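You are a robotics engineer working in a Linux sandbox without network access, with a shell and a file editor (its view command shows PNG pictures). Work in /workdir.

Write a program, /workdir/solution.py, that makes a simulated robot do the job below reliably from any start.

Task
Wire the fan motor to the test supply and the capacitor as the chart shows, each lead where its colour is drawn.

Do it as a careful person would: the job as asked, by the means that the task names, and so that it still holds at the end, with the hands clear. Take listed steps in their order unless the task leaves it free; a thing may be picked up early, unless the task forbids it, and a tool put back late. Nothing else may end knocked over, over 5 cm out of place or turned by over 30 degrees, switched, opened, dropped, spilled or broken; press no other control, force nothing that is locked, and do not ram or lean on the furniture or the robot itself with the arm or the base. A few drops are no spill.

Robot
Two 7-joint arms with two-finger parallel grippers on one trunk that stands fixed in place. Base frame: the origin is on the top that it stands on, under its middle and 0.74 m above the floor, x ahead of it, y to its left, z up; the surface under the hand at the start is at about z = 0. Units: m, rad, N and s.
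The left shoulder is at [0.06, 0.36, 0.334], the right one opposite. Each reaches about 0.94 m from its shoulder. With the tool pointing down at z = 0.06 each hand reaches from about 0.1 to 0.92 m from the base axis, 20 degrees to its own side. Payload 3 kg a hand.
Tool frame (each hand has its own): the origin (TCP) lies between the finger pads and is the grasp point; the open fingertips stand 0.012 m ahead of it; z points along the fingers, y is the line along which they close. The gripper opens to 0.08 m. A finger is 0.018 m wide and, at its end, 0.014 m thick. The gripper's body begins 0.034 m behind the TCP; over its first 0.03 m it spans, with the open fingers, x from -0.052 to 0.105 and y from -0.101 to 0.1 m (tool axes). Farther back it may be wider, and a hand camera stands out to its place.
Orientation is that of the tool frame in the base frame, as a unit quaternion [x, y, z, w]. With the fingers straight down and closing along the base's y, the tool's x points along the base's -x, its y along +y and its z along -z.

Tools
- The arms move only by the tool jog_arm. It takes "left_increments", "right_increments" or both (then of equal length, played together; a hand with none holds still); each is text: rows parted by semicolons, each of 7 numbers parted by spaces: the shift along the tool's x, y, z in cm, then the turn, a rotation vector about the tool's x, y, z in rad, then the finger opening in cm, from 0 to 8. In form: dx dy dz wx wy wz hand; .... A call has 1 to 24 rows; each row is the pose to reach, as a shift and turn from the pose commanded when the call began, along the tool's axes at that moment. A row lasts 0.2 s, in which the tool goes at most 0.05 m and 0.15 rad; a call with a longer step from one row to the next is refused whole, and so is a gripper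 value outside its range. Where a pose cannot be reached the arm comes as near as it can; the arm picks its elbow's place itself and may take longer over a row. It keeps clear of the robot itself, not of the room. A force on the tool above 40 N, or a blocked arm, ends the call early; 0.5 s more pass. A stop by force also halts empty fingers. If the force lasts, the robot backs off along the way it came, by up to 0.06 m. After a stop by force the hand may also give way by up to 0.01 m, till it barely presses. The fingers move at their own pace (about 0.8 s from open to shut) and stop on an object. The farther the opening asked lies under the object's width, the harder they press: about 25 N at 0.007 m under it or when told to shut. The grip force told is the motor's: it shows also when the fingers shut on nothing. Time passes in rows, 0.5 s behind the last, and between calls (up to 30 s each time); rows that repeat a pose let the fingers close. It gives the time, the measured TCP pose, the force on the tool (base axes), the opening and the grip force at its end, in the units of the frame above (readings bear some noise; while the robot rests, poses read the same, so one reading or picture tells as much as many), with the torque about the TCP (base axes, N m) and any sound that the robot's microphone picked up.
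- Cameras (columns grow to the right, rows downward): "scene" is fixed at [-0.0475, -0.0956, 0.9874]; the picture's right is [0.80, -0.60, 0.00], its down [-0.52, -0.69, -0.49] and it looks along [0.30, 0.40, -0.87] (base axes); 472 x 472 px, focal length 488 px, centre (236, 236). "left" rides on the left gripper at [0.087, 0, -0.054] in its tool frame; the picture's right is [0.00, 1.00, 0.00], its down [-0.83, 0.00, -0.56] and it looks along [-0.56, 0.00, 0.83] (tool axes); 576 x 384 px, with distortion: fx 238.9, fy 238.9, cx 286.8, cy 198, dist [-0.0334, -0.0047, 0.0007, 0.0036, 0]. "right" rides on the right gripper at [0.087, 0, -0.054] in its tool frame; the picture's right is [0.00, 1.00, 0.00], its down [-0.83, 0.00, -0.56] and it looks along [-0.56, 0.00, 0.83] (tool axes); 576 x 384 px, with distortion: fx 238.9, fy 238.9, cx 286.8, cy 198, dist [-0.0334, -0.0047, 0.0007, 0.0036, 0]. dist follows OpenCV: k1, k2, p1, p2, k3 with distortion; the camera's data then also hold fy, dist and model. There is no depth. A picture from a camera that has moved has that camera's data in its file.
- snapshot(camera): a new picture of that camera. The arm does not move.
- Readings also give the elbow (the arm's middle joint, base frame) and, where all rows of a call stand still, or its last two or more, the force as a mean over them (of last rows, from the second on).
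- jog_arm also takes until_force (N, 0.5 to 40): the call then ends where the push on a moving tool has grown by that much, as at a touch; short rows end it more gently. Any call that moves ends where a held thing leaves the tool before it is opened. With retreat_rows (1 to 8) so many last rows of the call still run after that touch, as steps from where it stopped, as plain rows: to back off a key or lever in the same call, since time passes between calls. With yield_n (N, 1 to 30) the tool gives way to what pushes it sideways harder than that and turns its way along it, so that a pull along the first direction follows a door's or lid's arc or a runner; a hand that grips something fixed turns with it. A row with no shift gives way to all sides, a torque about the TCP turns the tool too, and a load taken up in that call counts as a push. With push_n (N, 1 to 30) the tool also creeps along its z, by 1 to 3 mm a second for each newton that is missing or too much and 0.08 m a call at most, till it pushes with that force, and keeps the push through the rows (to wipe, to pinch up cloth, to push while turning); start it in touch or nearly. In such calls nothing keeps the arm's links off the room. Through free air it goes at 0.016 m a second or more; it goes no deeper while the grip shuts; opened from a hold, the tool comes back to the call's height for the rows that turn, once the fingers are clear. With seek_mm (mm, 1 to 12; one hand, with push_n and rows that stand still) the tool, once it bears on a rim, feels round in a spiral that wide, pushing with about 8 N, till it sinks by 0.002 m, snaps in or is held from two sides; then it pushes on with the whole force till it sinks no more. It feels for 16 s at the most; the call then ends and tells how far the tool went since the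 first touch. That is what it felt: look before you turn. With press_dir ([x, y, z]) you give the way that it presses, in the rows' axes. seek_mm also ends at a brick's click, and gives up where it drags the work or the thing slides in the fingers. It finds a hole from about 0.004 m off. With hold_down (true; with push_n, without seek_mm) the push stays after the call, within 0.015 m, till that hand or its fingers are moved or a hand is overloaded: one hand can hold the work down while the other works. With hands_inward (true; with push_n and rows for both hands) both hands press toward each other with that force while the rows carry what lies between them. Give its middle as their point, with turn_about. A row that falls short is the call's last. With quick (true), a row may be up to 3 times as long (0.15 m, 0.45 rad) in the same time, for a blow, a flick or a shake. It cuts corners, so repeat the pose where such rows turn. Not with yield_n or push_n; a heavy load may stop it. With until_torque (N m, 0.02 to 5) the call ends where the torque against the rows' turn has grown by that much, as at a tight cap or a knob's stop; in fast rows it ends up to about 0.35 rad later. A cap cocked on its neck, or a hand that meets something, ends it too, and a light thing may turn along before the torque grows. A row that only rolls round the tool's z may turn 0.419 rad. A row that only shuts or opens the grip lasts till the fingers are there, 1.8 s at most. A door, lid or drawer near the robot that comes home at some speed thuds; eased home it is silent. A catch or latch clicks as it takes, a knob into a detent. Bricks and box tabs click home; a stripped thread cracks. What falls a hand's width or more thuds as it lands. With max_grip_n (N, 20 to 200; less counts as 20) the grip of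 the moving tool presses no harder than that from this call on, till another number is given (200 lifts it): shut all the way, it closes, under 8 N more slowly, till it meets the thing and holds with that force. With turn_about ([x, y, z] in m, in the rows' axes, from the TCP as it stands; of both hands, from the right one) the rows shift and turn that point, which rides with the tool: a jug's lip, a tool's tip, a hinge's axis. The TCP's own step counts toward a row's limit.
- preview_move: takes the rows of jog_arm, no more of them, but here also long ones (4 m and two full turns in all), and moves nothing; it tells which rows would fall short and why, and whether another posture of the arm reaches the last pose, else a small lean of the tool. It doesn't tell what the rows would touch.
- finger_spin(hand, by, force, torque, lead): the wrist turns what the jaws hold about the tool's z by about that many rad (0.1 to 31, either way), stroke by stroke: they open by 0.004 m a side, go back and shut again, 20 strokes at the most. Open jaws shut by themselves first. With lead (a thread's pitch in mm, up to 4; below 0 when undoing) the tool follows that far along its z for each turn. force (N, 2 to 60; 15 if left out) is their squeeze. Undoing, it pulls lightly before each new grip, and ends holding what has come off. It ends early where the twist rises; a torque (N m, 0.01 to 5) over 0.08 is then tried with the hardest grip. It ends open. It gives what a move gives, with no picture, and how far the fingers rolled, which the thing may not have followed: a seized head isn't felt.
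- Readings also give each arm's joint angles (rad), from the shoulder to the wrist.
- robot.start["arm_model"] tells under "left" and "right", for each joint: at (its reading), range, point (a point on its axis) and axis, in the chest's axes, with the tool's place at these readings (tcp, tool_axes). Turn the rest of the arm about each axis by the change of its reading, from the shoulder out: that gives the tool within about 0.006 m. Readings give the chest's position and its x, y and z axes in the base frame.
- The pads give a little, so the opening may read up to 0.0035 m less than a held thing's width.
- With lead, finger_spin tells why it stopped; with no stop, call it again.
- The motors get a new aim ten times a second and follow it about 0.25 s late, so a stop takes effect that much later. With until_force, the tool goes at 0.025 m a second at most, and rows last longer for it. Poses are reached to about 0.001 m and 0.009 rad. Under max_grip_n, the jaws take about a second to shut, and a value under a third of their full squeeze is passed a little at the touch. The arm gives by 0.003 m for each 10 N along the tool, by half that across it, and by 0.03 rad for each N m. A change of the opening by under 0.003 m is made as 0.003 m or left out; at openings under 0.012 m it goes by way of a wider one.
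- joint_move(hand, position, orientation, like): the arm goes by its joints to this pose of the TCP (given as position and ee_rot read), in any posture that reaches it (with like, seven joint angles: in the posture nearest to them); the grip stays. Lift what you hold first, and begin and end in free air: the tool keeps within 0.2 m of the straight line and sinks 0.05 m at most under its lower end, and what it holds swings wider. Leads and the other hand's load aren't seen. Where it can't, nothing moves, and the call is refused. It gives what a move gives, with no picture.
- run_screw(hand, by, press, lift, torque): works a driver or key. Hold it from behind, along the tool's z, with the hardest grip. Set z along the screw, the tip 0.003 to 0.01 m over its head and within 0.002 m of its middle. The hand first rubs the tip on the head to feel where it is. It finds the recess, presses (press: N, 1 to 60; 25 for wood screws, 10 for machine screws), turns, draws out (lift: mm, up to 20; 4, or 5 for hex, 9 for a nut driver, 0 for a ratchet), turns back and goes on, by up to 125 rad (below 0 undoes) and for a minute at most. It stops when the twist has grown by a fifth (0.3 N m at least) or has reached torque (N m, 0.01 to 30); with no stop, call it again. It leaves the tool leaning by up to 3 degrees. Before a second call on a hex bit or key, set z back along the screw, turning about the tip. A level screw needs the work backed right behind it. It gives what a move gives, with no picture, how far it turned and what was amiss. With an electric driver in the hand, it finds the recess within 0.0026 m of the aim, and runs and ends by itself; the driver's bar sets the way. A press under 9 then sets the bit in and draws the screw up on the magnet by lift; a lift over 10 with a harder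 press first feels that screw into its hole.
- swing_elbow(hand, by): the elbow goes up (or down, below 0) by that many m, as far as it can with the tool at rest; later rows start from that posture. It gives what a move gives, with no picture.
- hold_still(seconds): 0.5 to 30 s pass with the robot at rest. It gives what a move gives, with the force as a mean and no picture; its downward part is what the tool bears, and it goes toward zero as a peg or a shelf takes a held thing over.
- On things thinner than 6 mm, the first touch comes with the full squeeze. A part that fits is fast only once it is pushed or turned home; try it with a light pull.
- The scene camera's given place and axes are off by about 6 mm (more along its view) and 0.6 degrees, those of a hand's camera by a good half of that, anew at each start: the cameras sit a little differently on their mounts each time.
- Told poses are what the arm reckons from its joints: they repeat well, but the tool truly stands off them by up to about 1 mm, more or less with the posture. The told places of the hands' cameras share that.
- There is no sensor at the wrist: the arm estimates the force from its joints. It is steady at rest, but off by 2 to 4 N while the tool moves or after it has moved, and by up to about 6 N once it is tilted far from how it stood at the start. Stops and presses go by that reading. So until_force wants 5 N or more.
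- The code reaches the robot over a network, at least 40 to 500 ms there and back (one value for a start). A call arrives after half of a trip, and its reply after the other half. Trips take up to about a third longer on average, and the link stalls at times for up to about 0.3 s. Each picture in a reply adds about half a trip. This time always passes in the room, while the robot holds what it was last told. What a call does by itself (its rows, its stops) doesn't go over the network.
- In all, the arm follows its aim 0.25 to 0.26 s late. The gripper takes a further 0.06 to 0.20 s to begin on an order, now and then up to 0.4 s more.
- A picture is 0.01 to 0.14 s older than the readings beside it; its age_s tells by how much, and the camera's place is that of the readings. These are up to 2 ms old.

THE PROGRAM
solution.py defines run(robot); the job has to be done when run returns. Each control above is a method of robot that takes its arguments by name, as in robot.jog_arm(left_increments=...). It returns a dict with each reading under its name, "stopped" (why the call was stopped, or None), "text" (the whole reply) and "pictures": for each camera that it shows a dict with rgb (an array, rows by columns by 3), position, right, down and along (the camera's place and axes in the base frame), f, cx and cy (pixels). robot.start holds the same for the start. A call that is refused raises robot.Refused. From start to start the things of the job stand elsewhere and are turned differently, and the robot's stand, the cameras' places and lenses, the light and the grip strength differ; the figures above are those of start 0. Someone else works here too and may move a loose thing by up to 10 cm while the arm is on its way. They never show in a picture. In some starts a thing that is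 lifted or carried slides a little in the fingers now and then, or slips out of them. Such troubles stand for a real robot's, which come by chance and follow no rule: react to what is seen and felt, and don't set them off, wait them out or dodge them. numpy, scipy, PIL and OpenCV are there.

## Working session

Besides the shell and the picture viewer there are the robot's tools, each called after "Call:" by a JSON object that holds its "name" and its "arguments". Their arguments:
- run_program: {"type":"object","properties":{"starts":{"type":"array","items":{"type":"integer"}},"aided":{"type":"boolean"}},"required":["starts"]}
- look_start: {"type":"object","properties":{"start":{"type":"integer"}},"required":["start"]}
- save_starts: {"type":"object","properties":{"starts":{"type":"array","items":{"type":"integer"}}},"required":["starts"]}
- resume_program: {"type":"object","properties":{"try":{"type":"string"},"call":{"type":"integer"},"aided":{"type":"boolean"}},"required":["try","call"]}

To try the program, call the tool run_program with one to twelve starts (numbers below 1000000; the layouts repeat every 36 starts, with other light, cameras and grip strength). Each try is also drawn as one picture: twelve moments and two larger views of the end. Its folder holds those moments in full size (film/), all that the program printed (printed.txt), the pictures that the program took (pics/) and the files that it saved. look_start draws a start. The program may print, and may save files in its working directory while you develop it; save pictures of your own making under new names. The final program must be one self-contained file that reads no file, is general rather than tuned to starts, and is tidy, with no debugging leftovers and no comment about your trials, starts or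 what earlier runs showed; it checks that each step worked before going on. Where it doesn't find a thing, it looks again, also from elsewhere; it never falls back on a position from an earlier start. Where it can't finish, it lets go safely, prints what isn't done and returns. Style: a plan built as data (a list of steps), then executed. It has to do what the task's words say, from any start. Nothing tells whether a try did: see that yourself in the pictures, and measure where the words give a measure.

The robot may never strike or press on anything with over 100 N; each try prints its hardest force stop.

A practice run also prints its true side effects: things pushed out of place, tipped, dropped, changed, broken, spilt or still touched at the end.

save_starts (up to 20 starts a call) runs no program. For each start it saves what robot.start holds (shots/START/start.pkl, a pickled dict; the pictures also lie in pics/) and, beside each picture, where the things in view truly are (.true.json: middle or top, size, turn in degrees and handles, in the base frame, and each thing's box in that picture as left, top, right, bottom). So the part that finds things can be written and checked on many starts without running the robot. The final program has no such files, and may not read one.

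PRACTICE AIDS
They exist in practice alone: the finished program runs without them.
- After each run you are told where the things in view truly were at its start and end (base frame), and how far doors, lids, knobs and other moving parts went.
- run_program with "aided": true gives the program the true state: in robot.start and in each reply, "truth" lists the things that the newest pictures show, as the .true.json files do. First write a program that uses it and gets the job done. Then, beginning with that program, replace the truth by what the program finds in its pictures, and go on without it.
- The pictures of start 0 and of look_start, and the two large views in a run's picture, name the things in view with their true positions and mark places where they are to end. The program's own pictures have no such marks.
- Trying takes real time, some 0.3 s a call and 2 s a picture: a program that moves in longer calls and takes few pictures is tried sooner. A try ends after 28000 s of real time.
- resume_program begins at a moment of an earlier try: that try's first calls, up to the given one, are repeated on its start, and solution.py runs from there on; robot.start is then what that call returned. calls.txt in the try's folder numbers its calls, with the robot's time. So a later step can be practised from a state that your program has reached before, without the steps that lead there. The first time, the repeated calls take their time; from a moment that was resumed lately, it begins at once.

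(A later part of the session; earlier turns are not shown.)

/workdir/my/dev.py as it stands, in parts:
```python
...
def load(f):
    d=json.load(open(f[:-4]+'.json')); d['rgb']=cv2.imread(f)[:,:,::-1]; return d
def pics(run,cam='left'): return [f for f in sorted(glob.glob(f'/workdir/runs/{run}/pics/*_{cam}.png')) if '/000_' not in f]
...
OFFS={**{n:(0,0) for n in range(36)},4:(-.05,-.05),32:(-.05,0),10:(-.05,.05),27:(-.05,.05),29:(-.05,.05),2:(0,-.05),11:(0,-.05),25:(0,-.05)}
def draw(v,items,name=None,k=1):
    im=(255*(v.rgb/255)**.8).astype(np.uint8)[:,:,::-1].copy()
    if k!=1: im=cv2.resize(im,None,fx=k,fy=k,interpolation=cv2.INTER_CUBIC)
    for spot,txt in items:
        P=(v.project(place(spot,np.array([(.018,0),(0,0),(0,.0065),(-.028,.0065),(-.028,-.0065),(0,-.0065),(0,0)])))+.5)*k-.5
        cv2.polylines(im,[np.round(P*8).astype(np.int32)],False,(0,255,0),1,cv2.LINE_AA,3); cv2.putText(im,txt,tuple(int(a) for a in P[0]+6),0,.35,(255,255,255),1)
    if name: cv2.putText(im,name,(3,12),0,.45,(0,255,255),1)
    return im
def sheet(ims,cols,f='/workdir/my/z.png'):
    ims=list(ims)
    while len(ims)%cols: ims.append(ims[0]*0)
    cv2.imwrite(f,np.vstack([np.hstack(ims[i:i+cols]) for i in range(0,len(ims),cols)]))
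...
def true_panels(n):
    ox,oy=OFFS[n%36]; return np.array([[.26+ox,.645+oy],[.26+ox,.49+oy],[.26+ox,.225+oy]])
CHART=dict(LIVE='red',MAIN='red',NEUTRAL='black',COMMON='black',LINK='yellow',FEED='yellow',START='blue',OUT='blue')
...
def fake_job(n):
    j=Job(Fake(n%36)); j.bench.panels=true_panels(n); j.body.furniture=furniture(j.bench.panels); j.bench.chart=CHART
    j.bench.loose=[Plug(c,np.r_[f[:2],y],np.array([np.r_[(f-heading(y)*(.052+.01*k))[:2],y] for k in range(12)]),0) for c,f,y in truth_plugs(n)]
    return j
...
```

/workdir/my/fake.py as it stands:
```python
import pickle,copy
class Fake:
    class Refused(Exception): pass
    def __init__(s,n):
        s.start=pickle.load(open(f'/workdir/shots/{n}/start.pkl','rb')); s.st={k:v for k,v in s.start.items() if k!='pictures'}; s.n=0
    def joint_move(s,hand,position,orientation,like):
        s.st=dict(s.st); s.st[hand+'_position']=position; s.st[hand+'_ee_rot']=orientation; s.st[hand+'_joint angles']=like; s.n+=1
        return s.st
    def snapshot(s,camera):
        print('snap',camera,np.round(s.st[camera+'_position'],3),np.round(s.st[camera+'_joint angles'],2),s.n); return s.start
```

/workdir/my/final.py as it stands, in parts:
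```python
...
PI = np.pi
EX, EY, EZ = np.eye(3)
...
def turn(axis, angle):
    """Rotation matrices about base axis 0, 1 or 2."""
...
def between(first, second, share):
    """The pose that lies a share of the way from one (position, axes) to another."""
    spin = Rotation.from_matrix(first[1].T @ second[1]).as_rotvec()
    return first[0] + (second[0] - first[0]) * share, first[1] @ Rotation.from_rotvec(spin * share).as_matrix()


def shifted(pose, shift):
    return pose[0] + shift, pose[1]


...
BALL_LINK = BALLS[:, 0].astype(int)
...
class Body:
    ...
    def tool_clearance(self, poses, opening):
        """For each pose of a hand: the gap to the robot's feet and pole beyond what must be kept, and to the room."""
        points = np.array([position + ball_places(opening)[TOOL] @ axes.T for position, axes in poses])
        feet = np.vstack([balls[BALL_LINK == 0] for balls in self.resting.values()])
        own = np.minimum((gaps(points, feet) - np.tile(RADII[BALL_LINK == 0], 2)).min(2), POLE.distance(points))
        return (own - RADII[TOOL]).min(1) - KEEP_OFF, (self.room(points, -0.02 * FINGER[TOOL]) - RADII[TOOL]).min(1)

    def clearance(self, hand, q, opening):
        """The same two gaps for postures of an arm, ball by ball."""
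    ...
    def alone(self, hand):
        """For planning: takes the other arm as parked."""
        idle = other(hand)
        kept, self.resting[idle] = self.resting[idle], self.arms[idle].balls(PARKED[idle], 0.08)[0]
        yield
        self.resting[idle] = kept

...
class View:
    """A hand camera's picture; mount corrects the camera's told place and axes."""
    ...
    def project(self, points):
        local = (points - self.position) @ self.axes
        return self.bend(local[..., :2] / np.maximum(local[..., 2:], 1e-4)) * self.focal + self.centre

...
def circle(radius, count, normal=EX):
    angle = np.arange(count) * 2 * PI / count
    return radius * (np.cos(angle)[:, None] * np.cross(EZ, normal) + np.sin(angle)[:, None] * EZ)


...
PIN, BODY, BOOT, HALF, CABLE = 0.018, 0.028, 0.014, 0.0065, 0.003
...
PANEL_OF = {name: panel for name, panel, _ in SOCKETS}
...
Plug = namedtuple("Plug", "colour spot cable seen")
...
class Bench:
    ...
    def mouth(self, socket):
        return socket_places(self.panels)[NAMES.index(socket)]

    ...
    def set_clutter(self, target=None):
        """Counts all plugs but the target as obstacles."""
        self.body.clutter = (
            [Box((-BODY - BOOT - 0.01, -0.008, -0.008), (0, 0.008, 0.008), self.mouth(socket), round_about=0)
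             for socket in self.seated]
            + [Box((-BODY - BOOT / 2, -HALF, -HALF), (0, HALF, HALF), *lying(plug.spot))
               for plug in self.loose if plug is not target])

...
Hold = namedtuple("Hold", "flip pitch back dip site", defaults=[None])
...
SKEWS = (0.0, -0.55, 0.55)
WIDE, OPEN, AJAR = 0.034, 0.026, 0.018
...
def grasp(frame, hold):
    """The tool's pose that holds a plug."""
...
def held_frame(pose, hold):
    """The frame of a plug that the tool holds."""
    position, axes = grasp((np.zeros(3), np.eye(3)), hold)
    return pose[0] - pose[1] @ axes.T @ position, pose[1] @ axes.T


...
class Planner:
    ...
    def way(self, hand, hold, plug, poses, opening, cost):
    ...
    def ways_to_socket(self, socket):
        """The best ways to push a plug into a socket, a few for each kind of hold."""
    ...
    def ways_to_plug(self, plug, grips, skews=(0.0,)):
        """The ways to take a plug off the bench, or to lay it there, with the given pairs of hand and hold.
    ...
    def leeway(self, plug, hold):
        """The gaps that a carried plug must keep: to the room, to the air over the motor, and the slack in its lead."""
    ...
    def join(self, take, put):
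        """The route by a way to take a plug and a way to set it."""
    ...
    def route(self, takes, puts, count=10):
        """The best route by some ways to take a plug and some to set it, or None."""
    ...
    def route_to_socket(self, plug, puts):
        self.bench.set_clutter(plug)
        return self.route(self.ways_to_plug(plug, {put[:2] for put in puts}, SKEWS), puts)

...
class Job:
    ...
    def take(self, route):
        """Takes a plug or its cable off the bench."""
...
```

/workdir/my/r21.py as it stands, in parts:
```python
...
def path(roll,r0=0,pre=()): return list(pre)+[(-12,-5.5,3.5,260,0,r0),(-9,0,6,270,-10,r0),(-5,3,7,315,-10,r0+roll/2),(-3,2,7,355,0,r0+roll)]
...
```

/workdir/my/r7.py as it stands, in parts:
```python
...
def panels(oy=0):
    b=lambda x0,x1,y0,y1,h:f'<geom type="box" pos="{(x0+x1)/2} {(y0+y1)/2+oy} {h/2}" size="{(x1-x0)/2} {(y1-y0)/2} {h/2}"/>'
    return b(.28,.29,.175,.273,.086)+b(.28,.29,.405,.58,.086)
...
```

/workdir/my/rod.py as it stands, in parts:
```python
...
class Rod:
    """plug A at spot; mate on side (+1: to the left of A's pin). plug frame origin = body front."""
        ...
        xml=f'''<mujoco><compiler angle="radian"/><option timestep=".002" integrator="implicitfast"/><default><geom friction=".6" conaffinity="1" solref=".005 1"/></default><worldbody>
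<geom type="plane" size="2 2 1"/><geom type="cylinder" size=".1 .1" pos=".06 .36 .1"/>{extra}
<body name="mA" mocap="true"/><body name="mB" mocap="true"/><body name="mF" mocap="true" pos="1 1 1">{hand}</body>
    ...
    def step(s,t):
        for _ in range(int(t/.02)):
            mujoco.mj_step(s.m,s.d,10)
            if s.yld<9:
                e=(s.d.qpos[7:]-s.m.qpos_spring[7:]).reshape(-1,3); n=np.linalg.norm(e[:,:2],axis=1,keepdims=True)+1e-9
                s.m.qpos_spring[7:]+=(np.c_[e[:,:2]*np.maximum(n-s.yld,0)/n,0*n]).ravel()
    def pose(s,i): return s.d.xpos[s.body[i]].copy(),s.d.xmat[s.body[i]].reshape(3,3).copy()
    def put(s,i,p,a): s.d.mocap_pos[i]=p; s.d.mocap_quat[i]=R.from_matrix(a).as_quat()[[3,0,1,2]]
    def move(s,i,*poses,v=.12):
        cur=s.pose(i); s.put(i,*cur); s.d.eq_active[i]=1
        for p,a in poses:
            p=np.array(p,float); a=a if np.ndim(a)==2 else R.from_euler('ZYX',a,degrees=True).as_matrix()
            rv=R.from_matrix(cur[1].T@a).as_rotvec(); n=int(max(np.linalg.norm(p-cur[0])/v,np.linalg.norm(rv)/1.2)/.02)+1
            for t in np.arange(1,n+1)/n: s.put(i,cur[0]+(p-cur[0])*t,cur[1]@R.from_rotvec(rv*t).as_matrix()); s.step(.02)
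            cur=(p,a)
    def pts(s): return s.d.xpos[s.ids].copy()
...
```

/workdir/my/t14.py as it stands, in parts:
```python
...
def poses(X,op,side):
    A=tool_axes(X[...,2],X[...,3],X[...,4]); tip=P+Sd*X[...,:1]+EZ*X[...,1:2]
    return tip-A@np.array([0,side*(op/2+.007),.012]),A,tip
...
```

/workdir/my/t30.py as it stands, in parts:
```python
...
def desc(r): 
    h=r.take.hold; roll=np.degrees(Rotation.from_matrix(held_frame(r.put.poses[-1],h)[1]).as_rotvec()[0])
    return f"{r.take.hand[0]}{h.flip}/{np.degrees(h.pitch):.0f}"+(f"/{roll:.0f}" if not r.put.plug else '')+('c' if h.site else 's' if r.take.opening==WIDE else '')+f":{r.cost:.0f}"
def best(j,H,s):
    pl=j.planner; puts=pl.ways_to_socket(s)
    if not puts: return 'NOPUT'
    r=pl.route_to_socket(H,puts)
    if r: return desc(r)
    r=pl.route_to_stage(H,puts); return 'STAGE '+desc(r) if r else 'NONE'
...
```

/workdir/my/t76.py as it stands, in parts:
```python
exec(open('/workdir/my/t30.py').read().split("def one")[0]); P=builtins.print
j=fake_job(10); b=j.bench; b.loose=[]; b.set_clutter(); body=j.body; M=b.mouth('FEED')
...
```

```bash
cd /workdir && grep -h -A7 "^def scene\|^K=\|^def plot2" my/r1[2-5].py | cut -c1-330 | head -50; cat my/r21.py | cut -c1-260 | head -30; grep "DBG note" runs/055_start6[35]/log.txt | grep yel | cut -c1-170
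```

```text
K=dict(L=.339,EI=1.45e-4,tw=1.5,end=10,yld=.5,N=20)
def scene(seated=(),oy=0):
    b=lambda x0,x1,y0,y1,z0,z1:f'<geom type="box" pos="{(x0+x1)/2} {(y0+y1)/2+oy} {(z0+z1)/2}" size="{(x1-x0)/2} {(y1-y0)/2} {(z1-z0)/2}"/>'
    s=''
    for y0,y1,x1,h in((.176,.274,.288,.086),(.405,.575,.288,.086),(.59,.7,.338,.126)):
        s+=b(.2605,x1,y0,y1,0,.036)+b(.2605,x1,y0,y1,.048,h)+b(.2605,x1,y0,y0+.012,0,h)+b(.2605,x1,y1-.012,y1,0,h)+b(.2605,.4,y0,y1,0,.004)
    s+=f'<geom type="cylinder" size=".02 .06" pos=".312 {.225+oy} .06"/><geom type="cylinder" size=".057 .04" pos="0 0 .04"/>'
    for y in seated: s+=b(.232,.26,y-.0065,y+.0065,.0355,.0485)+f'<geom type="capsule" size=".003" fromto=".22 {y+oy} .042 .232 {y+oy} .042"/>'
    return s
--
def plot2(items,cols=6):
    ims=[]; k=480
    for name,Ps in items:
        im=np.full((290,310,3),255,np.uint8); T=lambda P:np.c_[(.52-P[:,1])*k,(.5-P[:,0])*k].astype(np.int32)
        for c,r_ in(((.06,.36),.1),((0,0),.057),((.312,.225),.02)): cv2.circle(im,tuple(T(np.array([c]))[0].tolist()),int(r_*k),(170,170,170),1)
        for y0,y1 in((.176,.274),(.405,.575)): cv2.rectangle(im,*[tuple(p) for p in T(np.array([(.26,y0),(.288,y1)])).tolist()],(170,170,170),-1)
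        for j,P in enumerate(Ps):
            col=[(150,150,150),(255,180,0),(0,0,255),(0,0,0)][j]; cv2.polylines(im,[T(P)],False,col,1,cv2.LINE_AA); cv2.circle(im,tuple(T(P[-1:])[0].tolist()),3,col,-1)
exec(open('/workdir/my/r19.py').read().split("def one(kk)")[0])
def path(roll,r0=0,pre=()): return list(pre)+[(-12,-5.5,3.5,260,0,r0),(-9,0,6,270,-10,r0),(-5,3,7,315,-10,r0+roll/2),(-3,2,7,355,0,r0+roll)]
V={'base':path(30),'spin-90':path(30,-90),'spin+90':path(30,90),
 'stretch':path(30,0,[(-7,-12,3,270)]),'stretch2':path(30,0,[(-3,-12.5,3,280)]),
 'stretch330':path(30,0,[(-3,-10,3,330)]),
 'y225':parse('-9,-7,3/225 -6,-2,4/225 -5,1,5/260 -4,2,6/310,0,30'),
 'y200':parse('-10,-4,3/200 -7,2,4/200 -5,4,5/260 -4,3,6/310,0,30'),
 'over':parse('-10,-6,4/260 -4,-1,11/270 0,3,11/270 0,4,11/315,0,10 -3,2,10/355,0,30'),
 'far':parse('-10,-6,4/260 -5,0,5/270 -3,7,5/270 -3,7,6/315,0,10 -3,2,7/355,0,30'),
 'far2':parse('-6,-6,4/300 -3,-2,6/350 -3,3,6/360,0,20 -1,9,5/360,0,30 -3,6,6/360,0,30'),
 'gap':parse('-6,-6,4/300 -3,-2,6/350 -3,3,6/360,0,20 -2,9,5/360,0,30 4,10,4/360,0,30 -2,9,4/360,0,30 -3,6,6/360,0,30'),
 'gap270':parse('-10,-6,4/260 -5,0,5/270 -2,7,5/270 3,9,4/270 3,9,4/330,0,10 -2,9,4/360,0,30 -3,6,6/360,0,30'),
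}
KK=({},dict(yld=.25),dict(yld=.35),dict(yld=9),dict(tw=.7),dict(tw=1.2,yld=.3),dict(tw=1.2,yld=.3,w=.012,mp=.005),dict(EI=2.5e-4,yld=.3))
def one(a):
    kk,y1,r1,y2=a; r0=first(kk,y1,r1); R=[feed(r0,v,y2) for v in V.values()]
    p,A=r0.pose(1); R0=turn(2,yawof(A)).T@A
    return [(r.minr(),r.pts()) for r in R],r0.pts(),(*p[:2].round(3),round(np.degrees(yawof(A))),round(np.degrees(np.arctan2(R0[2,1],R0[1,1]))))
if __name__=='__main__':
    for y1,r1,y2 in ((.47,-20,.245),):
        with Pool(2) as p: out=p.map(one,[(k,y1,r1,y2) for k in KK])
        print('first',y1,r1,[tuple(map(float,o[2])) for o in out])
        for i,k in enumerate(V): print('  %-14s'%k,' '.join('%.0f/%-3.0f'%(o[0][i][0]*1e3,o[0][i][1][:,2].max()*1e3) for o in out))
    RD.plot([(str(kk),[o[1],o[0][0][1],o[0][1][1],o[0][-2][1]]) for kk,o in zip(KK,out)],cols=4)
runs/055_start63/log.txt:DBG note 7 yel(0.107,0.211,54)28 yel(0.065,0.241,55)28 blu(0.304,0.184,77)13 blu(0.356,0.174,76)28
runs/055_start63/log.txt:DBG note 8 yel(0.106,0.211,53)28 yel(0.065,0.241,55)28 blu(0.304,0.184,77)13 blu(0.356,0.174,76)28
runs/055_start63/log.txt:DBG note 9 yel(0.425,0.163,79)7 blu(0.355,0.171,77)3 blu(0.303,0.180,83)0
runs/055_start63/log.txt:DBG note 10 yel(0.424,0.166,79)10 blu(0.303,0.184,78)12 blu(0.355,0.174,78)10
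runs/055_start63/log.txt:DBG note 11 yel(0.424,0.166,79)10 blu(0.303,0.184,78)12 blu(0.355,0.174,78)10
runs/055_start63/log.txt:DBG note 12 yel(0.425,0.165,77)10 blu(0.303,0.184,78)12 blu(0.355,0.174,78)10
runs/055_start63/log.txt:DBG note 13 yel(0.425,0.165,77)10 blu(0.303,0.184,78)12 blu(0.355,0.174,78)10
runs/055_start63/log.txt:DBG note 14 yel(0.425,0.165,80)13 blu(0.354,0.174,81)11 blu(0.303,0.183,82)11
runs/055_start63/log.txt:DBG note 28 yel(0.108,0.193,-95)21 blu(0.354,0.174,79)10 blu(0.303,0.183,78)12
runs/055_start65/log.txt:DBG note 8 yel(0.045,0.244,84)28 yel(-0.007,0.249,83)28 blu(0.207,0.177,94)16 blu(0.259,0.180,93)12
runs/055_start65/log.txt:DBG note 9 yel(0.044,0.243,82)28 yel(-0.007,0.249,83)28 blu(0.207,0.177,94)16 blu(0.259,0.180,93)12
runs/055_start65/log.txt:DBG note 10 yel(0.423,0.174,109)12
runs/055_start65/log.txt:DBG note 11 yel(0.422,0.175,103)11 blu(0.204,0.174,93)11 blu(0.257,0.178,93)11
runs/055_start65/log.txt:DBG note 12 yel(0.422,0.175,103)11 blu(0.207,0.177,93)13 blu(0.259,0.181,93)12
runs/055_start65/log.txt:DBG note 13 yel(0.423,0.176,102)12 blu(0.258,0.181,97)28 blu(0.207,0.177,93)13
runs/055_start65/log.txt:DBG note 24 yel(0.078,0.199,-107)0 blu(0.206,0.178,94)15 blu(0.259,0.182,93)14
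```

```bash
cd /workdir && export OMP_NUM_THREADS=1 && python - <<'E'
exec(open('/workdir/my/dev.py').read())
T=np.array([.18,.3,.02]); ims=[]
for run in ('055_start63','055_start65'):
    F=[f for f in pics(run) if (lambda v:(T-v.position)@v.axes[:,2]>0 and 10<v.project(T[None])[0][0]<566 and 10<v.project(T[None])[0][1]<370)(View(load(f)))]
    ims.append(draw(View(load(F[-1])),[],F[-1][-28:]))
    im=cv2.imread(f'/workdir/runs/{run}/film.png')[760:940,170:440]; ims.append(cv2.resize(im,(576,384),interpolation=cv2.INTER_CUBIC))
sheet(ims,2)
E
```

```text
(no output)
```

View /workdir/my/z.png

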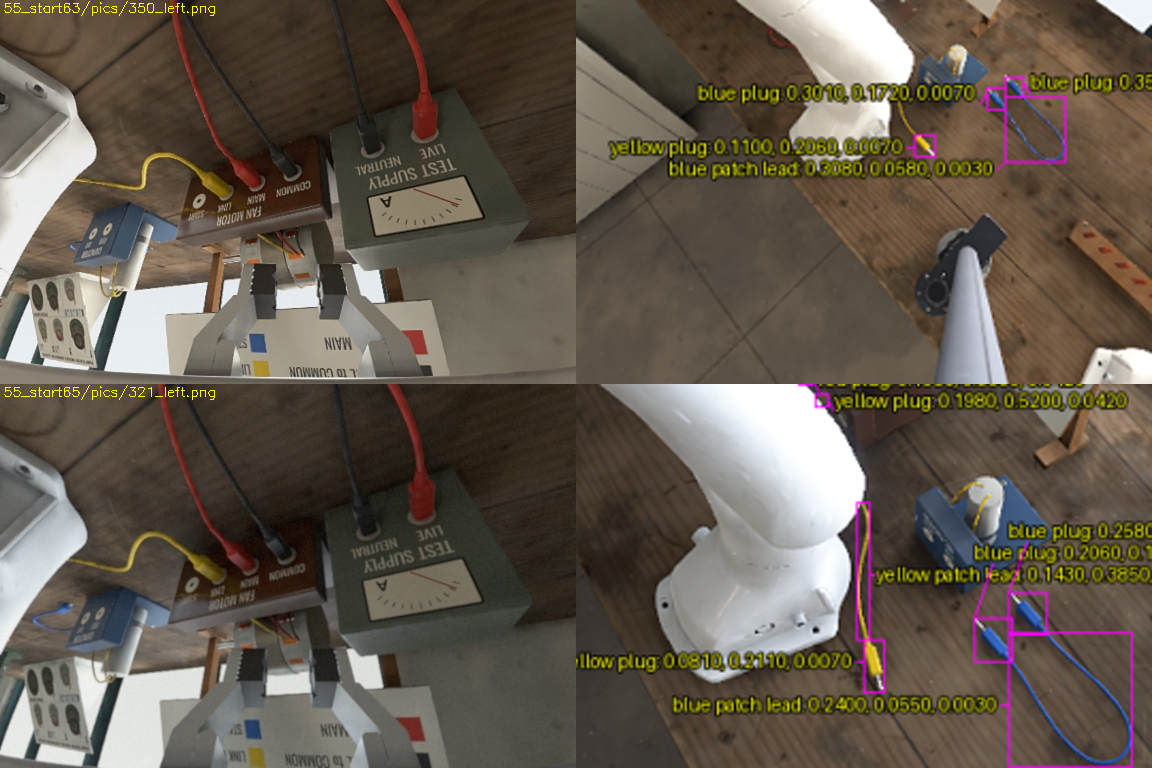

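```bash
cd /workdir && export OMP_NUM_THREADS=1 && cat > my/q0.py <<'E'
# rod model for any offset, driven by planner routes or free frames
exec(open('/workdir/my/t30.py').read().split("def best")[0]); P=builtins.print
import copy,types
RD=types.ModuleType('RD'); sys.modules['RD']=RD
exec(open('/workdir/my/rod.py').read().replace('<geom type="cylinder" size=".1 .1" pos=".06 .36 .1"/>','<geom type="cylinder" size=".0935 .0775" pos=".066 .3535 .0775"/><geom type="cylinder" size=".06 .15" pos=".06 .36 .2"/>'),RD.__dict__)
K=dict(L=.339,EI=1.45e-4,tw=1.5,end=10,yld=.5,N=20)
def scene(n,seated=(),curves=()):
    ox,oy=OFFS[n]
    b=lambda x0,x1,y0,y1,z0,z1:f'<geom type="box" pos="{(x0+x1)/2+ox} {(y0+y1)/2+oy} {(z0+z1)/2}" size="{(x1-x0)/2} {(y1-y0)/2} {(z1-z0)/2}"/>'
    s=''
    for y0,y1,x1,h in((.176,.274,.288,.086),(.405,.575,.288,.086),(.59,.7,.338,.126)):
        s+=b(.2605,x1,y0,y1,0,.036)+b(.2605,x1,y0,y1,.048,h)+b(.2605,x1,y0,y0+.012,0,h)+b(.2605,x1,y1-.012,y1,0,h)+b(.2605,.4,y0,y1,0,.004)
    s+=f'<geom type="cylinder" size=".02 .06" pos="{.312+ox} {.225+oy} .06"/><geom type="cylinder" size=".057 .04" pos="0 0 .04"/>'+b(.3,.39,.465,.555,0,.125)+b(.34,.35,.41,.47,.08,.09)
    for y in seated: s+=b(.232,.26,y-.0065,y+.0065,.0355,.0485)+f'<geom type="capsule" size=".003" fromto="{.22+ox} {y+oy} .042 {.232+ox} {y+oy} .042"/>'
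    for C in curves:
        for a,c in zip(C,C[1:]): s+='<geom type="capsule" size=".002" fromto="%f %f %f %f %f %f"/>'%(*a,*c)
    return s
def yawof(A): return np.arctan2(A[1,0],A[0,0])
def foot(r):
    Q=r.pts(); Q=np.vstack([Q,(Q[1:]+Q[:-1])/2]); return (np.hypot(Q[:,0]-.066,Q[:,1]-.3535).min()-.0955)*1e3
def route_frames(j,route):
    arm=j.body.arms[route.take.hand]
    return [held_frame(p,route.take.hold) for p in [arm.pose(q) for q in route.path[1:]]+route.put.poses[1:]]
def drive(r,i,frames,v=.06):
    r=copy.deepcopy(r); p,A=r.pose(i); R0=turn(2,yawof(A)).T@A; X=turn(0,np.round(np.arctan2(R0[2,1],R0[1,1])/(PI/2))*PI/2)
    r.move(i,*[(p,B@X) for p,B in frames],v=v); r.step(1); return r
def F(txt,origin):
    out=[]
    for w in txt.split():
        a,b=w.split('/'); a=np.array(a.split(','),float)/100; b=np.radians(np.r_[np.array(b.split(','),float),0,0])
        out.append((a+np.r_[origin,0],turn(2,b[0])@turn(1,b[1])@turn(0,b[2])))
    return out
def plot3(items,n,cols=6):
    ims=[]; k=520; ox,oy=OFFS[n]
    for name,Ps in items:
        im=np.full((240,215,3),255,np.uint8); T=lambda Q:np.c_[(.57-Q[:,1])*k,(.36-Q[:,0])*k].astype(np.int32); S=lambda Q:np.c_[(.57-Q[:,1])*k,237-Q[:,2]*k].astype(np.int32)
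        for c,r_ in(((.066,.3535),.0935),((.312+ox,.225+oy),.02)): cv2.circle(im,tuple(T(np.array([c]))[0].tolist()),int(r_*k),(170,170,170),1)
        for y0,y1 in((.176,.274),(.405,.575)): cv2.rectangle(im,*[tuple(p) for p in T(np.array([(.26+ox,y0+oy),(.288+ox,y1+oy)])).tolist()],(190,190,190),-1)
        im[165:]=240
        for j,Q in enumerate(Ps):
            for G in (T,S): cv2.polylines(im,[G(Q)],False,[(0,0,255),(160,160,160),(0,190,220),(255,120,0)][j],1,cv2.LINE_AA)
        cv2.putText(im,name,(3,10),0,.35,(0,0,0),1); im[:,-1]=im[-1]=0; ims.append(im)
    sheet(ims,cols)
KK=({},dict(yld=.25),dict(yld=.35),dict(yld=9),dict(tw=1.2,yld=.3,w=.012,mp=.005),dict(EI=2.5e-4,yld=.4))
E
cat > my/q1.py <<'E'
exec(open('/workdir/my/q0.py').read())
def first_frames(n,s,spot,seated=()):
    j=fake_job(n); b=j.bench; b.seated=set(seated); c=CHART[s]; spot=np.array(spot)
    H=Plug(c,spot,np.zeros((0,3)),0); b.loose=[H]
    r=j.planner.route_to_socket(H,j.planner.ways_to_socket(s)); P(n,s,r and desc(r)); return route_frames(j,r)
def one(a):
    n,spot,fr,kk=a; r=RD.Rod(spot,1,extra=scene(n),**dict(K,**kk)); r=drive(r,0,fr); p,A=r.pose(1)
    out=f'{n} {kk} mate {p[:2].round(3)} {np.degrees(yawof(A)):.0f} mid {r.pts().mean(0).round(3)} foot {foot(r):.0f}'
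    if n==0:
        j=fake_job(n); b=j.bench; b.seated={'LINK'}; H=Plug('yellow',np.r_[p[:2],yawof(A)],np.zeros((0,3)),0); b.loose=[H]
        rt=j.planner.route_to_socket(H,j.planner.ways_to_socket('FEED'))
        if rt: r2=drive(r,1,route_frames(j,rt)); Q=r2.pts(); out+=f' | {desc(rt)} mid {Q.mean(0).round(3)} loop {Q[10:,0].min():.3f}'
    return out,r
if __name__=='__main__':
    jobs=[]
    for n,spot in ((0,(.22,.16,2.0)),(27,(.425,.165,1.35))):
        fr=first_frames(n,'LINK',spot); jobs+=[(n,spot,fr,kk) for kk in KK]
        if n: P(' '.join('%.0f,%.0f,%.0f/%.0f,%.0f,%.0f'%(*p*100,*Rotation.from_matrix(A).as_euler('ZYX',degrees=True)) for p,A in fr[::3]))
    with Pool(2) as p: out=p.map(one,jobs)
    for o,_ in out: P(o)
    pickle.dump([r for _,r in out[len(KK):]],open('/workdir/my/q1.pkl','wb'))
E
time python my/q1.py
```

```text
0 LINK l1/20/-20:13
27 LINK NoneTraceback (most recent call last):
  File "/workdir/my/q1.py", line 17, in <module>
    fr=first_frames(n,'LINK',spot); jobs+=[(n,spot,fr,kk) for kk in KK]
  File "/workdir/my/q1.py", line 5, in first_frames
    r=j.planner.route_to_socket(H,j.planner.ways_to_socket(s)); P(n,s,r and desc(r)); return route_frames(j,r)
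                                                                                             ~~~~~~~~~~~~^^^^^
  File "<string>", line 22, in route_frames
AttributeError: 'NoneType' object has no attribute 'take'

real	1m11.605s
user	1m5.477s
sys	0m6.060s
```

```bash
cd /workdir && export OMP_NUM_THREADS=1 && cat > my/q1.py <<'E'
exec(open('/workdir/my/q0.py').read())
def one(a):
    n,kk=a; pan=true_panels(n); r=RD.Rod((.3,.08,1.5),1,extra=scene(n),**dict(K,**kk)); p,A=r.pose(0)
    mid='-4,-35,19/75 -2.5,-27,10/15 -2.5,-19,8/0' if n==0 else '-4,-35,21/75 -2,-27,16/15 -1,-19,15/0 -2,-9,13/0,0,-10'
    r=drive(r,0,[(p+.04*EZ,A)]+F(f'-4.5,-52,43/90 -4.5,-45,33/90 {mid} -2.9,-2,7.5/0,0,-15 -2.9,-2,4.2/0,0,-15 0,-2,4.2/0,0,-15',pan[1]),.05); p,A=r.pose(1)
    out=f'{n} {kk} mate {p[:2].round(3)} {np.degrees(yawof(A)):.0f} mid {r.pts().mean(0).round(3)} foot {foot(r):.0f}'
    if n==0:
        r2=drive(r,1,[(p+.025*EZ,turn(2,yawof(A)))]+F('-12,-5.5,3.5/260 -9,0,6/270 -5,3,7/315,0,10 -2.9,2,7/0,0,20 -2.9,2,4.2/0,0,20 0,2,4.2/0,0,20',pan[2])); Q=r2.pts(); out+=f' | mid {Q.mean(0).round(3)} loop {Q[10:,0].min():.3f}'
    return out,r
if __name__=='__main__':
    with Pool(2) as p: out=p.map(one,[(n,kk) for n in (0,27) for kk in KK])
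    for o,_ in out: P(o)
    pickle.dump([r for _,r in out[len(KK):]],open('/workdir/my/q1.pkl','wb'))
E
time python my/q1.py
```

```text
0 {} mate [0.117 0.139] -94 mid [0.167 0.333 0.013] foot 21 | mid [0.188 0.353 0.022] loop 0.159
0 {'yld': 0.25} mate [0.167 0.134] -91 mid [0.197 0.334 0.012] foot 54 | mid [0.224 0.361 0.021] loop 0.190
0 {'yld': 0.35} mate [0.133 0.137] -91 mid [0.174 0.334 0.011] foot 29 | mid [0.213 0.36  0.021] loop 0.185
0 {'yld': 9} mate [0.118 0.14 ] -93 mid [0.165 0.335 0.015] foot 19 | mid [0.178 0.356 0.023] loop 0.155
0 {'tw': 1.2, 'yld': 0.3, 'w': 0.012, 'mp': 0.005} mate [0.133 0.144] -102 mid [0.188 0.335 0.013] foot 45 | mid [0.22  0.361 0.023] loop 0.189
0 {'EI': 0.00025, 'yld': 0.4} mate [0.087 0.152] -108 mid [0.166 0.335 0.014] foot 19 | mid [0.211 0.358 0.024] loop 0.182
27 {} mate [0.136 0.184] -90 mid [0.161 0.38  0.012] foot 3
27 {'yld': 0.25} mate [0.129 0.17 ] -92 mid [0.163 0.369 0.011] foot 10
27 {'yld': 0.35} mate [0.127 0.176] -93 mid [0.162 0.373 0.012] foot 6
27 {'yld': 9} mate [0.141 0.184] -89 mid [0.15  0.383 0.015] foot 0
27 {'tw': 1.2, 'yld': 0.3, 'w': 0.012, 'mp': 0.005} mate [0.119 0.182] -98 mid [0.163 0.375 0.012] foot 6
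27 {'EI': 0.00025, 'yld': 0.4} mate [0.119 0.192] -100 mid [0.164 0.382 0.014] foot 4
real	0m20.837s
user	0m38.687s
sys	0m0.138s
```

```bash
cd /workdir && export OMP_NUM_THREADS=1 && sed -i 's/^KK=.*/KK=(dict(yld=.22),dict(yld=.26),dict(yld=.31),dict(tw=1.2,yld=.3,w=.012,mp=.005),dict(EI=2.5e-4,yld=.28),dict(EI=2.5e-4,yld=.34,tw=1.))/' my/q0.py && python my/q1.py | cut -c1-150 && cat > my/q2.py <<'E'
exec(open('/workdir/my/q0.py').read())
R0=pickle.load(open('/workdir/my/q1.pkl','rb')); pan=true_panels(27); j=fake_job(27); j.bench.loose=[]; j.bench.set_clutter()
END='-2.1,2,7/360,5,46 -2.1,2,4.4/360,5,46 0,2,4.2/360,0,46'
def clear(fr,hold):
    ps=[grasp(between(a,b,s),hold) for a,b in zip(fr,fr[1:]) for s in np.linspace(0,1,6)]
    own,room=j.body.tool_clearance(ps,.013); return ' '.join('%.0f/%.0f'%(a*1e3,b*1e3) for a,b in zip(own.reshape(-1,6).min(1),room.reshape(-1,6).min(1)))
def one(a):
    v,r=a; p,A=r.pose(1); r2=drive(r,1,[(p+.025*EZ,turn(2,yawof(A)))]+F(v+' '+END,pan[2])); return foot(r2),r2.pts()
if __name__=='__main__':
    V=sys.argv[1:]; items=[]
    with Pool(2) as p:
        for i,v in enumerate(V):
            out=p.map(one,[(v,r) for r in R0]); P(i,v,'|',clear(F(v+' '+END,pan[2])[:-2],Hold(1,np.radians(11),.012,.004)),'|',*['%.0f'%o[0] for o in out])
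            items+=[(f'{i} {o[0]:.0f}',[o[1],r.pts()]) for o,r in zip(out,R0)]
    plot3(items,27)
E
time python my/q2.py "-6,-7,6/315" "-8,-6,3.5/265 -5,-4,6/315,0,20" "-8,-6,8/265 -2,-2,16/270 4,4,16/270 2,4,16/340,0,20 -2,2,13/360,0,30" "-8,-6,8/265 -2,-2,15/315 1,8,13/350 1,12,10/360 -1,6,13/360,0,20 -2,2,12/360,0,35"
```

```text
0 {'yld': 0.22} mate [0.176 0.134] -95 mid [0.205 0.335 0.012] foot 62 | mid [0.226 0.361 0.021] loop 0.191
0 {'yld': 0.26} mate [0.163 0.134] -91 mid [0.195 0.334 0.012] foot 51 | mid [0.223 0.361 0.021] loop 0.190
0 {'yld': 0.31} mate [0.143 0.135] -90 mid [0.179 0.334 0.011] foot 34 | mid [0.219 0.361 0.021] loop 0.188
0 {'tw': 1.2, 'yld': 0.3, 'w': 0.012, 'mp': 0.005} mate [0.133 0.144] -102 mid [0.188 0.335 0.013] foot 45 | mid [0.22  0.361 0.023] loop 0.189
0 {'EI': 0.00025, 'yld': 0.28} mate [0.135 0.144] -103 mid [0.191 0.335 0.013] foot 48 | mid [0.223 0.361 0.024] loop 0.190
0 {'EI': 0.00025, 'yld': 0.34, 'tw': 1.0} mate [0.15  0.133] -95 mid [0.188 0.329 0.013] foot 36 | mid [0.216 0.358 0.024] loop 0.186
27 {'yld': 0.22} mate [0.133 0.171] -95 mid [0.168 0.371 0.01 ] foot 14
27 {'yld': 0.26} mate [0.128 0.17 ] -92 mid [0.163 0.369 0.011] foot 9
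27 {'yld': 0.31} mate [0.127 0.173] -93 mid [0.163 0.37  0.012] foot 8
27 {'tw': 1.2, 'yld': 0.3, 'w': 0.012, 'mp': 0.005} mate [0.119 0.182] -98 mid [0.163 0.375 0.012] foot 6
27 {'EI': 0.00025, 'yld': 0.28} mate [0.123 0.187] -96 mid [0.16  0.381 0.011] foot 3
27 {'EI': 0.00025, 'yld': 0.34, 'tw': 1.0} mate [0.124 0.192] -98 mid [0.166 0.383 0.013] foot 5
0 -6,-7,6/315 | -5/2 | 9 9 9 9 9 8
1 -8,-6,3.5/265 -5,-4,6/315,0,20 | -24/-9 -18/2 | 9 8 8 7 7 6
2 -8,-6,8/265 -2,-2,16/270 4,4,16/270 2,4,16/340,0,20 -2,2,13/360,0,30 | -16/11 -5/25 5/34 -4/35 -6/2 | 14 13 12 10 7 2
3 -8,-6,8/265 -2,-2,15/315 1,8,13/350 1,12,10/360 -1,6,13/360,0,20 -2,2,12/360,0,35 | -17/8 -12/42 -13/35 -24/33 -23/37 -5/2 | 12 11 8 2 1 0
real	0m21.677s
user	0m38.975s
sys	0m0.267s
```

View /workdir/my/z.png

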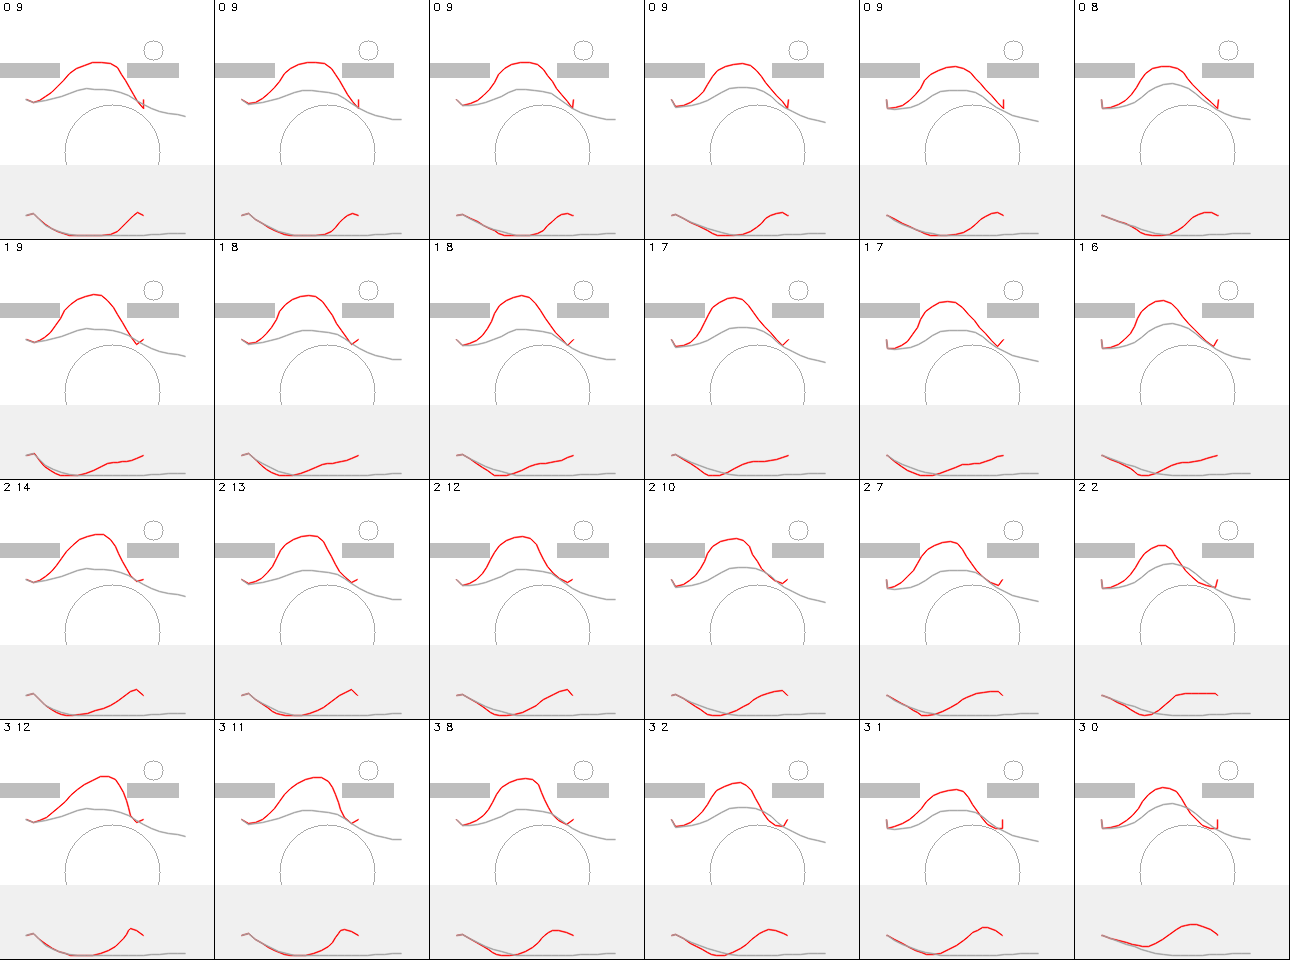

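```bash
cd /workdir && export OMP_NUM_THREADS=1 && cat > my/q3.py <<'E'
exec(open('/workdir/my/q2.py').read().split("if __name__=='__main__':\n    V=")[0])
def blue(a):
    mid,v,i=a; Y=one(('-6,-7,6/315',R0[i]))[1]
    r=RD.Rod((.3,.08,1.5),1,extra=scene(27,(.245,.47),[Y]),**dict(K,**KK[i])); p,A=r.pose(0)
    r=drive(r,0,[(p+.04*EZ,A)]+F(f'-4.5,-52,43/90 -4.5,-45,33/90 {mid} -2.2,-6,7.5/0,0,-20 -2.2,-6,4.2/0,0,-20 0,-6,4.2/0,0,-20',pan[1]),.05); p,A=r.pose(1)
    r2=drive(r,1,[(p+.025*EZ,turn(2,yawof(A)))]+F(v+' -2.5,-2,7/360,0,40 -2.5,-2,4.2/360,0,40 0,-2,4.2/360,0,40',pan[2]))
    return foot(r2),r2.pts(),r.pts(),Y,(*(p[:2]*100).round().astype(int).tolist(),round(np.degrees(yawof(A))))
if __name__=='__main__':
    items=[]
    with Pool(2) as p:
        for k,a in enumerate(sys.argv[1:]):
            mid,v=a.split('|'); out=p.map(blue,[(mid,v,i) for i in range(6)]); P(k,a,'|',*['%.0f'%o[0] for o in out],[o[4] for o in out])
            items+=[(f'{k} {o[0]:.0f}',o[1:4]) for o in out]
    plot3(items,27)
E
A="-4,-35,21/75 -2,-27,16/15 0,-19,15/0 -1,-11,13/0,0,-10"; B="-2,-33,24/60 4,-19,20/0 -1,-9,14/0,0,-10"; time python my/q3.py "$A|-6,-7,6/315" "$A|-9,-8,3.5/265 -6,-6,5/300" "$B|-6,-7,6/315"
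```

```text
0 -4,-35,21/75 -2,-27,16/15 0,-19,15/0 -1,-11,13/0,0,-10|-6,-7,6/315 | 14 14 5 16 17 13 [(14, 13, -94), (13, 13, -92), (13, 14, -93), (11, 15, -99), (12, 15, -97), (14, 15, -93)]
1 -4,-35,21/75 -2,-27,16/15 0,-19,15/0 -1,-11,13/0,0,-10|-9,-8,3.5/265 -6,-6,5/300 | 17 18 24 18 19 15 [(14, 13, -94), (13, 13, -92), (13, 14, -93), (11, 15, -99), (12, 15, -97), (14, 15, -93)]
2 -2,-33,24/60 4,-19,20/0 -1,-9,14/0,0,-10|-6,-7,6/315 | 22 22 20 14 12 14 [(14, 15, -104), (13, 14, -101), (13, 15, -99), (11, 15, -101), (11, 15, -102), (16, 15, -89)]
real	0m50.097s
user	1m32.011s
sys	0m0.220s
```

View /workdir/my/z.png

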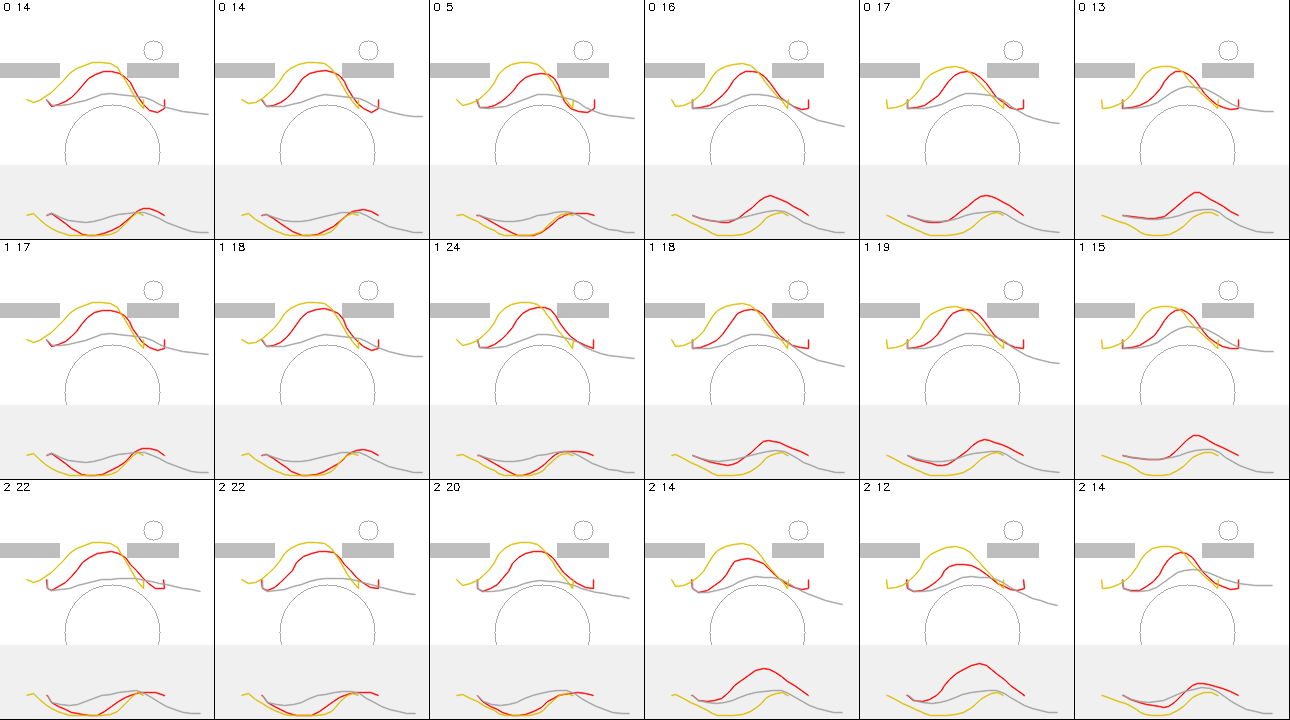

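```bash
cd /workdir && export OMP_NUM_THREADS=1 && cat > my/q4.py <<'E'
exec(open('/workdir/my/q0.py').read())
# q4.py n SOCKET seated spot holds via...  : cost of eased route, and its worst node
def st(txt): return tuple((*(np.array(w.split('/')[0].split(','),float)/100),float(w.split('/')[1])) for w in txt.split())
def put_way(j,s,hand,hold,roll,gap=.004,nod=0):
    seat=j.bench.mouth(s),turn(0,np.radians(roll)); A=turn(1,np.radians(nod))@seat[1]
    before=grasp((seat[0]-gap*EX-PIN*A[:,0],A),hold)
    return j.planner.way(hand,hold,None,[shifted(before,.035*EZ),before,grasp(seat,hold)],AJAR,0)
def show(fr): return ' '.join('%.0f,%.0f,%.0f/%.0f,%.0f,%.0f'%(*p*100,*Rotation.from_matrix(A).as_euler('ZYX',degrees=True)) for p,A in fr)
def one(a):
    n,s,seated,spot,h,v=a; j=fake_job(n); b=j.bench; b.seated=set(seated); H=Plug(CHART[s],np.array(spot),np.zeros((0,3)),0); b.loose=[H]; b.set_clutter(H); pl=j.planner
    hand={'l':'left','r':'right'}[h[0]]; f,pitch,roll,back,*nod=map(float,h[1:].split('/')); hold=Hold(int(f),np.radians(pitch),back/1e3,.004)
    puts=put_way(j,s,hand,hold,roll,.004,*nod); takes=pl.ways_to_plug(H,[(hand,hold)],SKEWS)
    if not(puts and takes): return f'{h} {v}: put {len(puts)} take {len(takes)}'
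    r=pl.join(min(takes,key=lambda w:w.costs.min()),puts[0]._replace(via=F(v,b.panels[PANEL_OF[s]]))); body=j.body
    with body.alone(hand): own,room=body.clearance(hand,r.path,.013)
    fr=[held_frame(body.arms[hand].pose(q),hold) for q in r.path]; fr=[(p-np.r_[b.panels[PANEL_OF[s]],0],A) for p,A in fr]
    w=lambda g:'%.0f@%d:L%d'%(g.min()*1e3,g.min(1).argmin(),BALL_LINK[g.min(0).argmin()]); sl=np.minimum(r.path-body.arms[hand].range[:,0],body.arms[hand].range[:,1]-r.path); sd=np.abs(np.diff(r.path,axis=0)); lw=pl.leeway(H,hold)(*body.arms[hand].pose(r.path[2:-1]))
    return f'{h} {v}: cost {r.cost:.0f} n{len(fr)} own {w(own)} room {w(room[2:])} lee {lw.min()*1e3:.0f}@{lw.min(1).argmin()+2} slack {sl.min():.2f}@{sl.min(1).argmin()}:j{sl.min(0).argmin()+1} stride {sd.max():.2f}@{sd.max(1).argmax()}'+('\n    '+show(fr[-16::2]) if os.environ.get('V') else '')
if __name__=='__main__':
    n,s,seated,spot,holds,*V=sys.argv[1:]; spot=np.array(spot.split(','),float)*[1,1,PI/180]
    with Pool(2) as p:
        for o in p.imap(one,[(int(n),s,[x for x in seated.split(',') if x],spot,h,v) for v in V for h in holds.split(',')]): P(o.replace('-4.5,-52,43/90 -4.5,-45,33/90',''))
E
H="-4.5,-52,43/90 -4.5,-45,33/90"; time V=1 python my/q4.py 27 LINK "" .3,.12,90 l1/20/-15/16,l0/10/-20/14,l0/18/-25/14 "$H -4,-35,19/75 -2.5,-27,10/15 -2.5,-19,8/0" "$H -1,-33,24/60 5,-19,20/0 -2.5,-6,14/0" "$H -3,-35,21/75 0,-27,16/15 2,-19,15/0 -2,-8,12/0"
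```

```text
l1/20/-15/16  -4,-35,19/75 -2.5,-27,10/15 -2.5,-19,8/0: cost 126 n49 own 11@45:L8 room 14@42:L8 lee 11@37 slack 0.09@37:j6 stride 0.54@30
    0,-35,8/24,19,-1 2,-34,11/12,21,-4 0,-27,11/4,31,-8 4,-20,10/8,24,-10 3,-18,9/-2,22,-15 3,-13,9/-4,18,-16 -1,-10,8/2,14,-22 -5,-1,7/13,8,-15
l0/10/-20/14  -4,-35,19/75 -2.5,-27,10/15 -2.5,-19,8/0: cost 162 n50 own 13@40:L8 room 15@40:L8 lee 11@46 slack 0.08@49:j6 stride 0.87@40
    1,-34,12/33,12,-4 1,-34,12/35,10,-5 0,-34,12/55,13,-5 -2,-26,11/127,11,8 7,-14,12/-72,-6,5 5,-16,10/-31,-4,-12 -3,-5,10/9,3,-15 -5,-2,6/11,5,-14
l0/18/-25/14  -4,-35,19/75 -2.5,-27,10/15 -2.5,-19,8/0: put 0 take 3
l1/20/-15/16  -1,-33,24/60 5,-19,20/0 -2.5,-6,14/0: cost 172 n50 own 16@49:L8 room 18@34:L8 lee 13@44 slack 0.08@35:j4 stride 1.24@34
    -2,-40,18/136,1,25 11,-34,18/-55,-6,8 10,-22,17/-6,6,-4 9,-17,15/-2,8,-1 6,-12,13/0,16,4 -0,-10,10/-1,29,8 -3,2,11/12,22,5 -5,1,8/7,9,-9
l0/10/-20/14  -1,-33,24/60 5,-19,20/0 -2.5,-6,14/0: cost 175 n50 own 15@44:L6 room 16@34:L8 lee 11@44 slack 0.01@49:j6 stride 1.41@35
    -1,-33,20/101,-18,10 16,-34,23/-96,-13,32 10,-21,18/-12,-7,1 9,-15,15/-5,-1,2 6,-12,13/-8,7,5 -3,-5,10/6,23,10 -3,2,11/11,12,3 -5,-1,7/13,2,-11
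l0/18/-25/14  -1,-33,24/60 5,-19,20/0 -2.5,-6,14/0: put 0 take 3
l1/20/-15/16  -3,-35,21/75 0,-27,16/15 2,-19,15/0 -2,-8,12/0: cost 125 n49 own 16@45:L6 room 16@42:L8 lee 13@45 slack 0.10@45:j6 stride 0.62@30
    3,-34,11/20,20,-11 4,-31,14/5,14,-8 7,-27,16/1,10,-9 8,-21,14/1,13,-12 5,-16,11/-1,17,-12 3,-11,10/-1,16,-12 -1,-10,9/-3,24,-14 -6,2,10/13,8,-6
l0/10/-20/14  -3,-35,21/75 0,-27,16/15 2,-19,15/0 -2,-8,12/0: cost 168 n49 own 15@44:L8 room 16@37:L8 lee 10@44 slack 0.08@48:j6 stride 1.12@39
    3,-32,13/26,10,-6 3,-32,14/23,4,-6 6,-29,16/44,1,-10 6,-21,15/122,15,-10 7,-14,12/-56,-8,1 4,-15,11/-25,-2,-12 -4,-3,9/13,3,-12 -5,-1,6/11,4,-13
l0/18/-25/14  -3,-35,21/75 0,-27,16/15 2,-19,15/0 -2,-8,12/0: put 0 take 3
real	0m16.111s
user	0m23.152s
sys	0m2.141s
```

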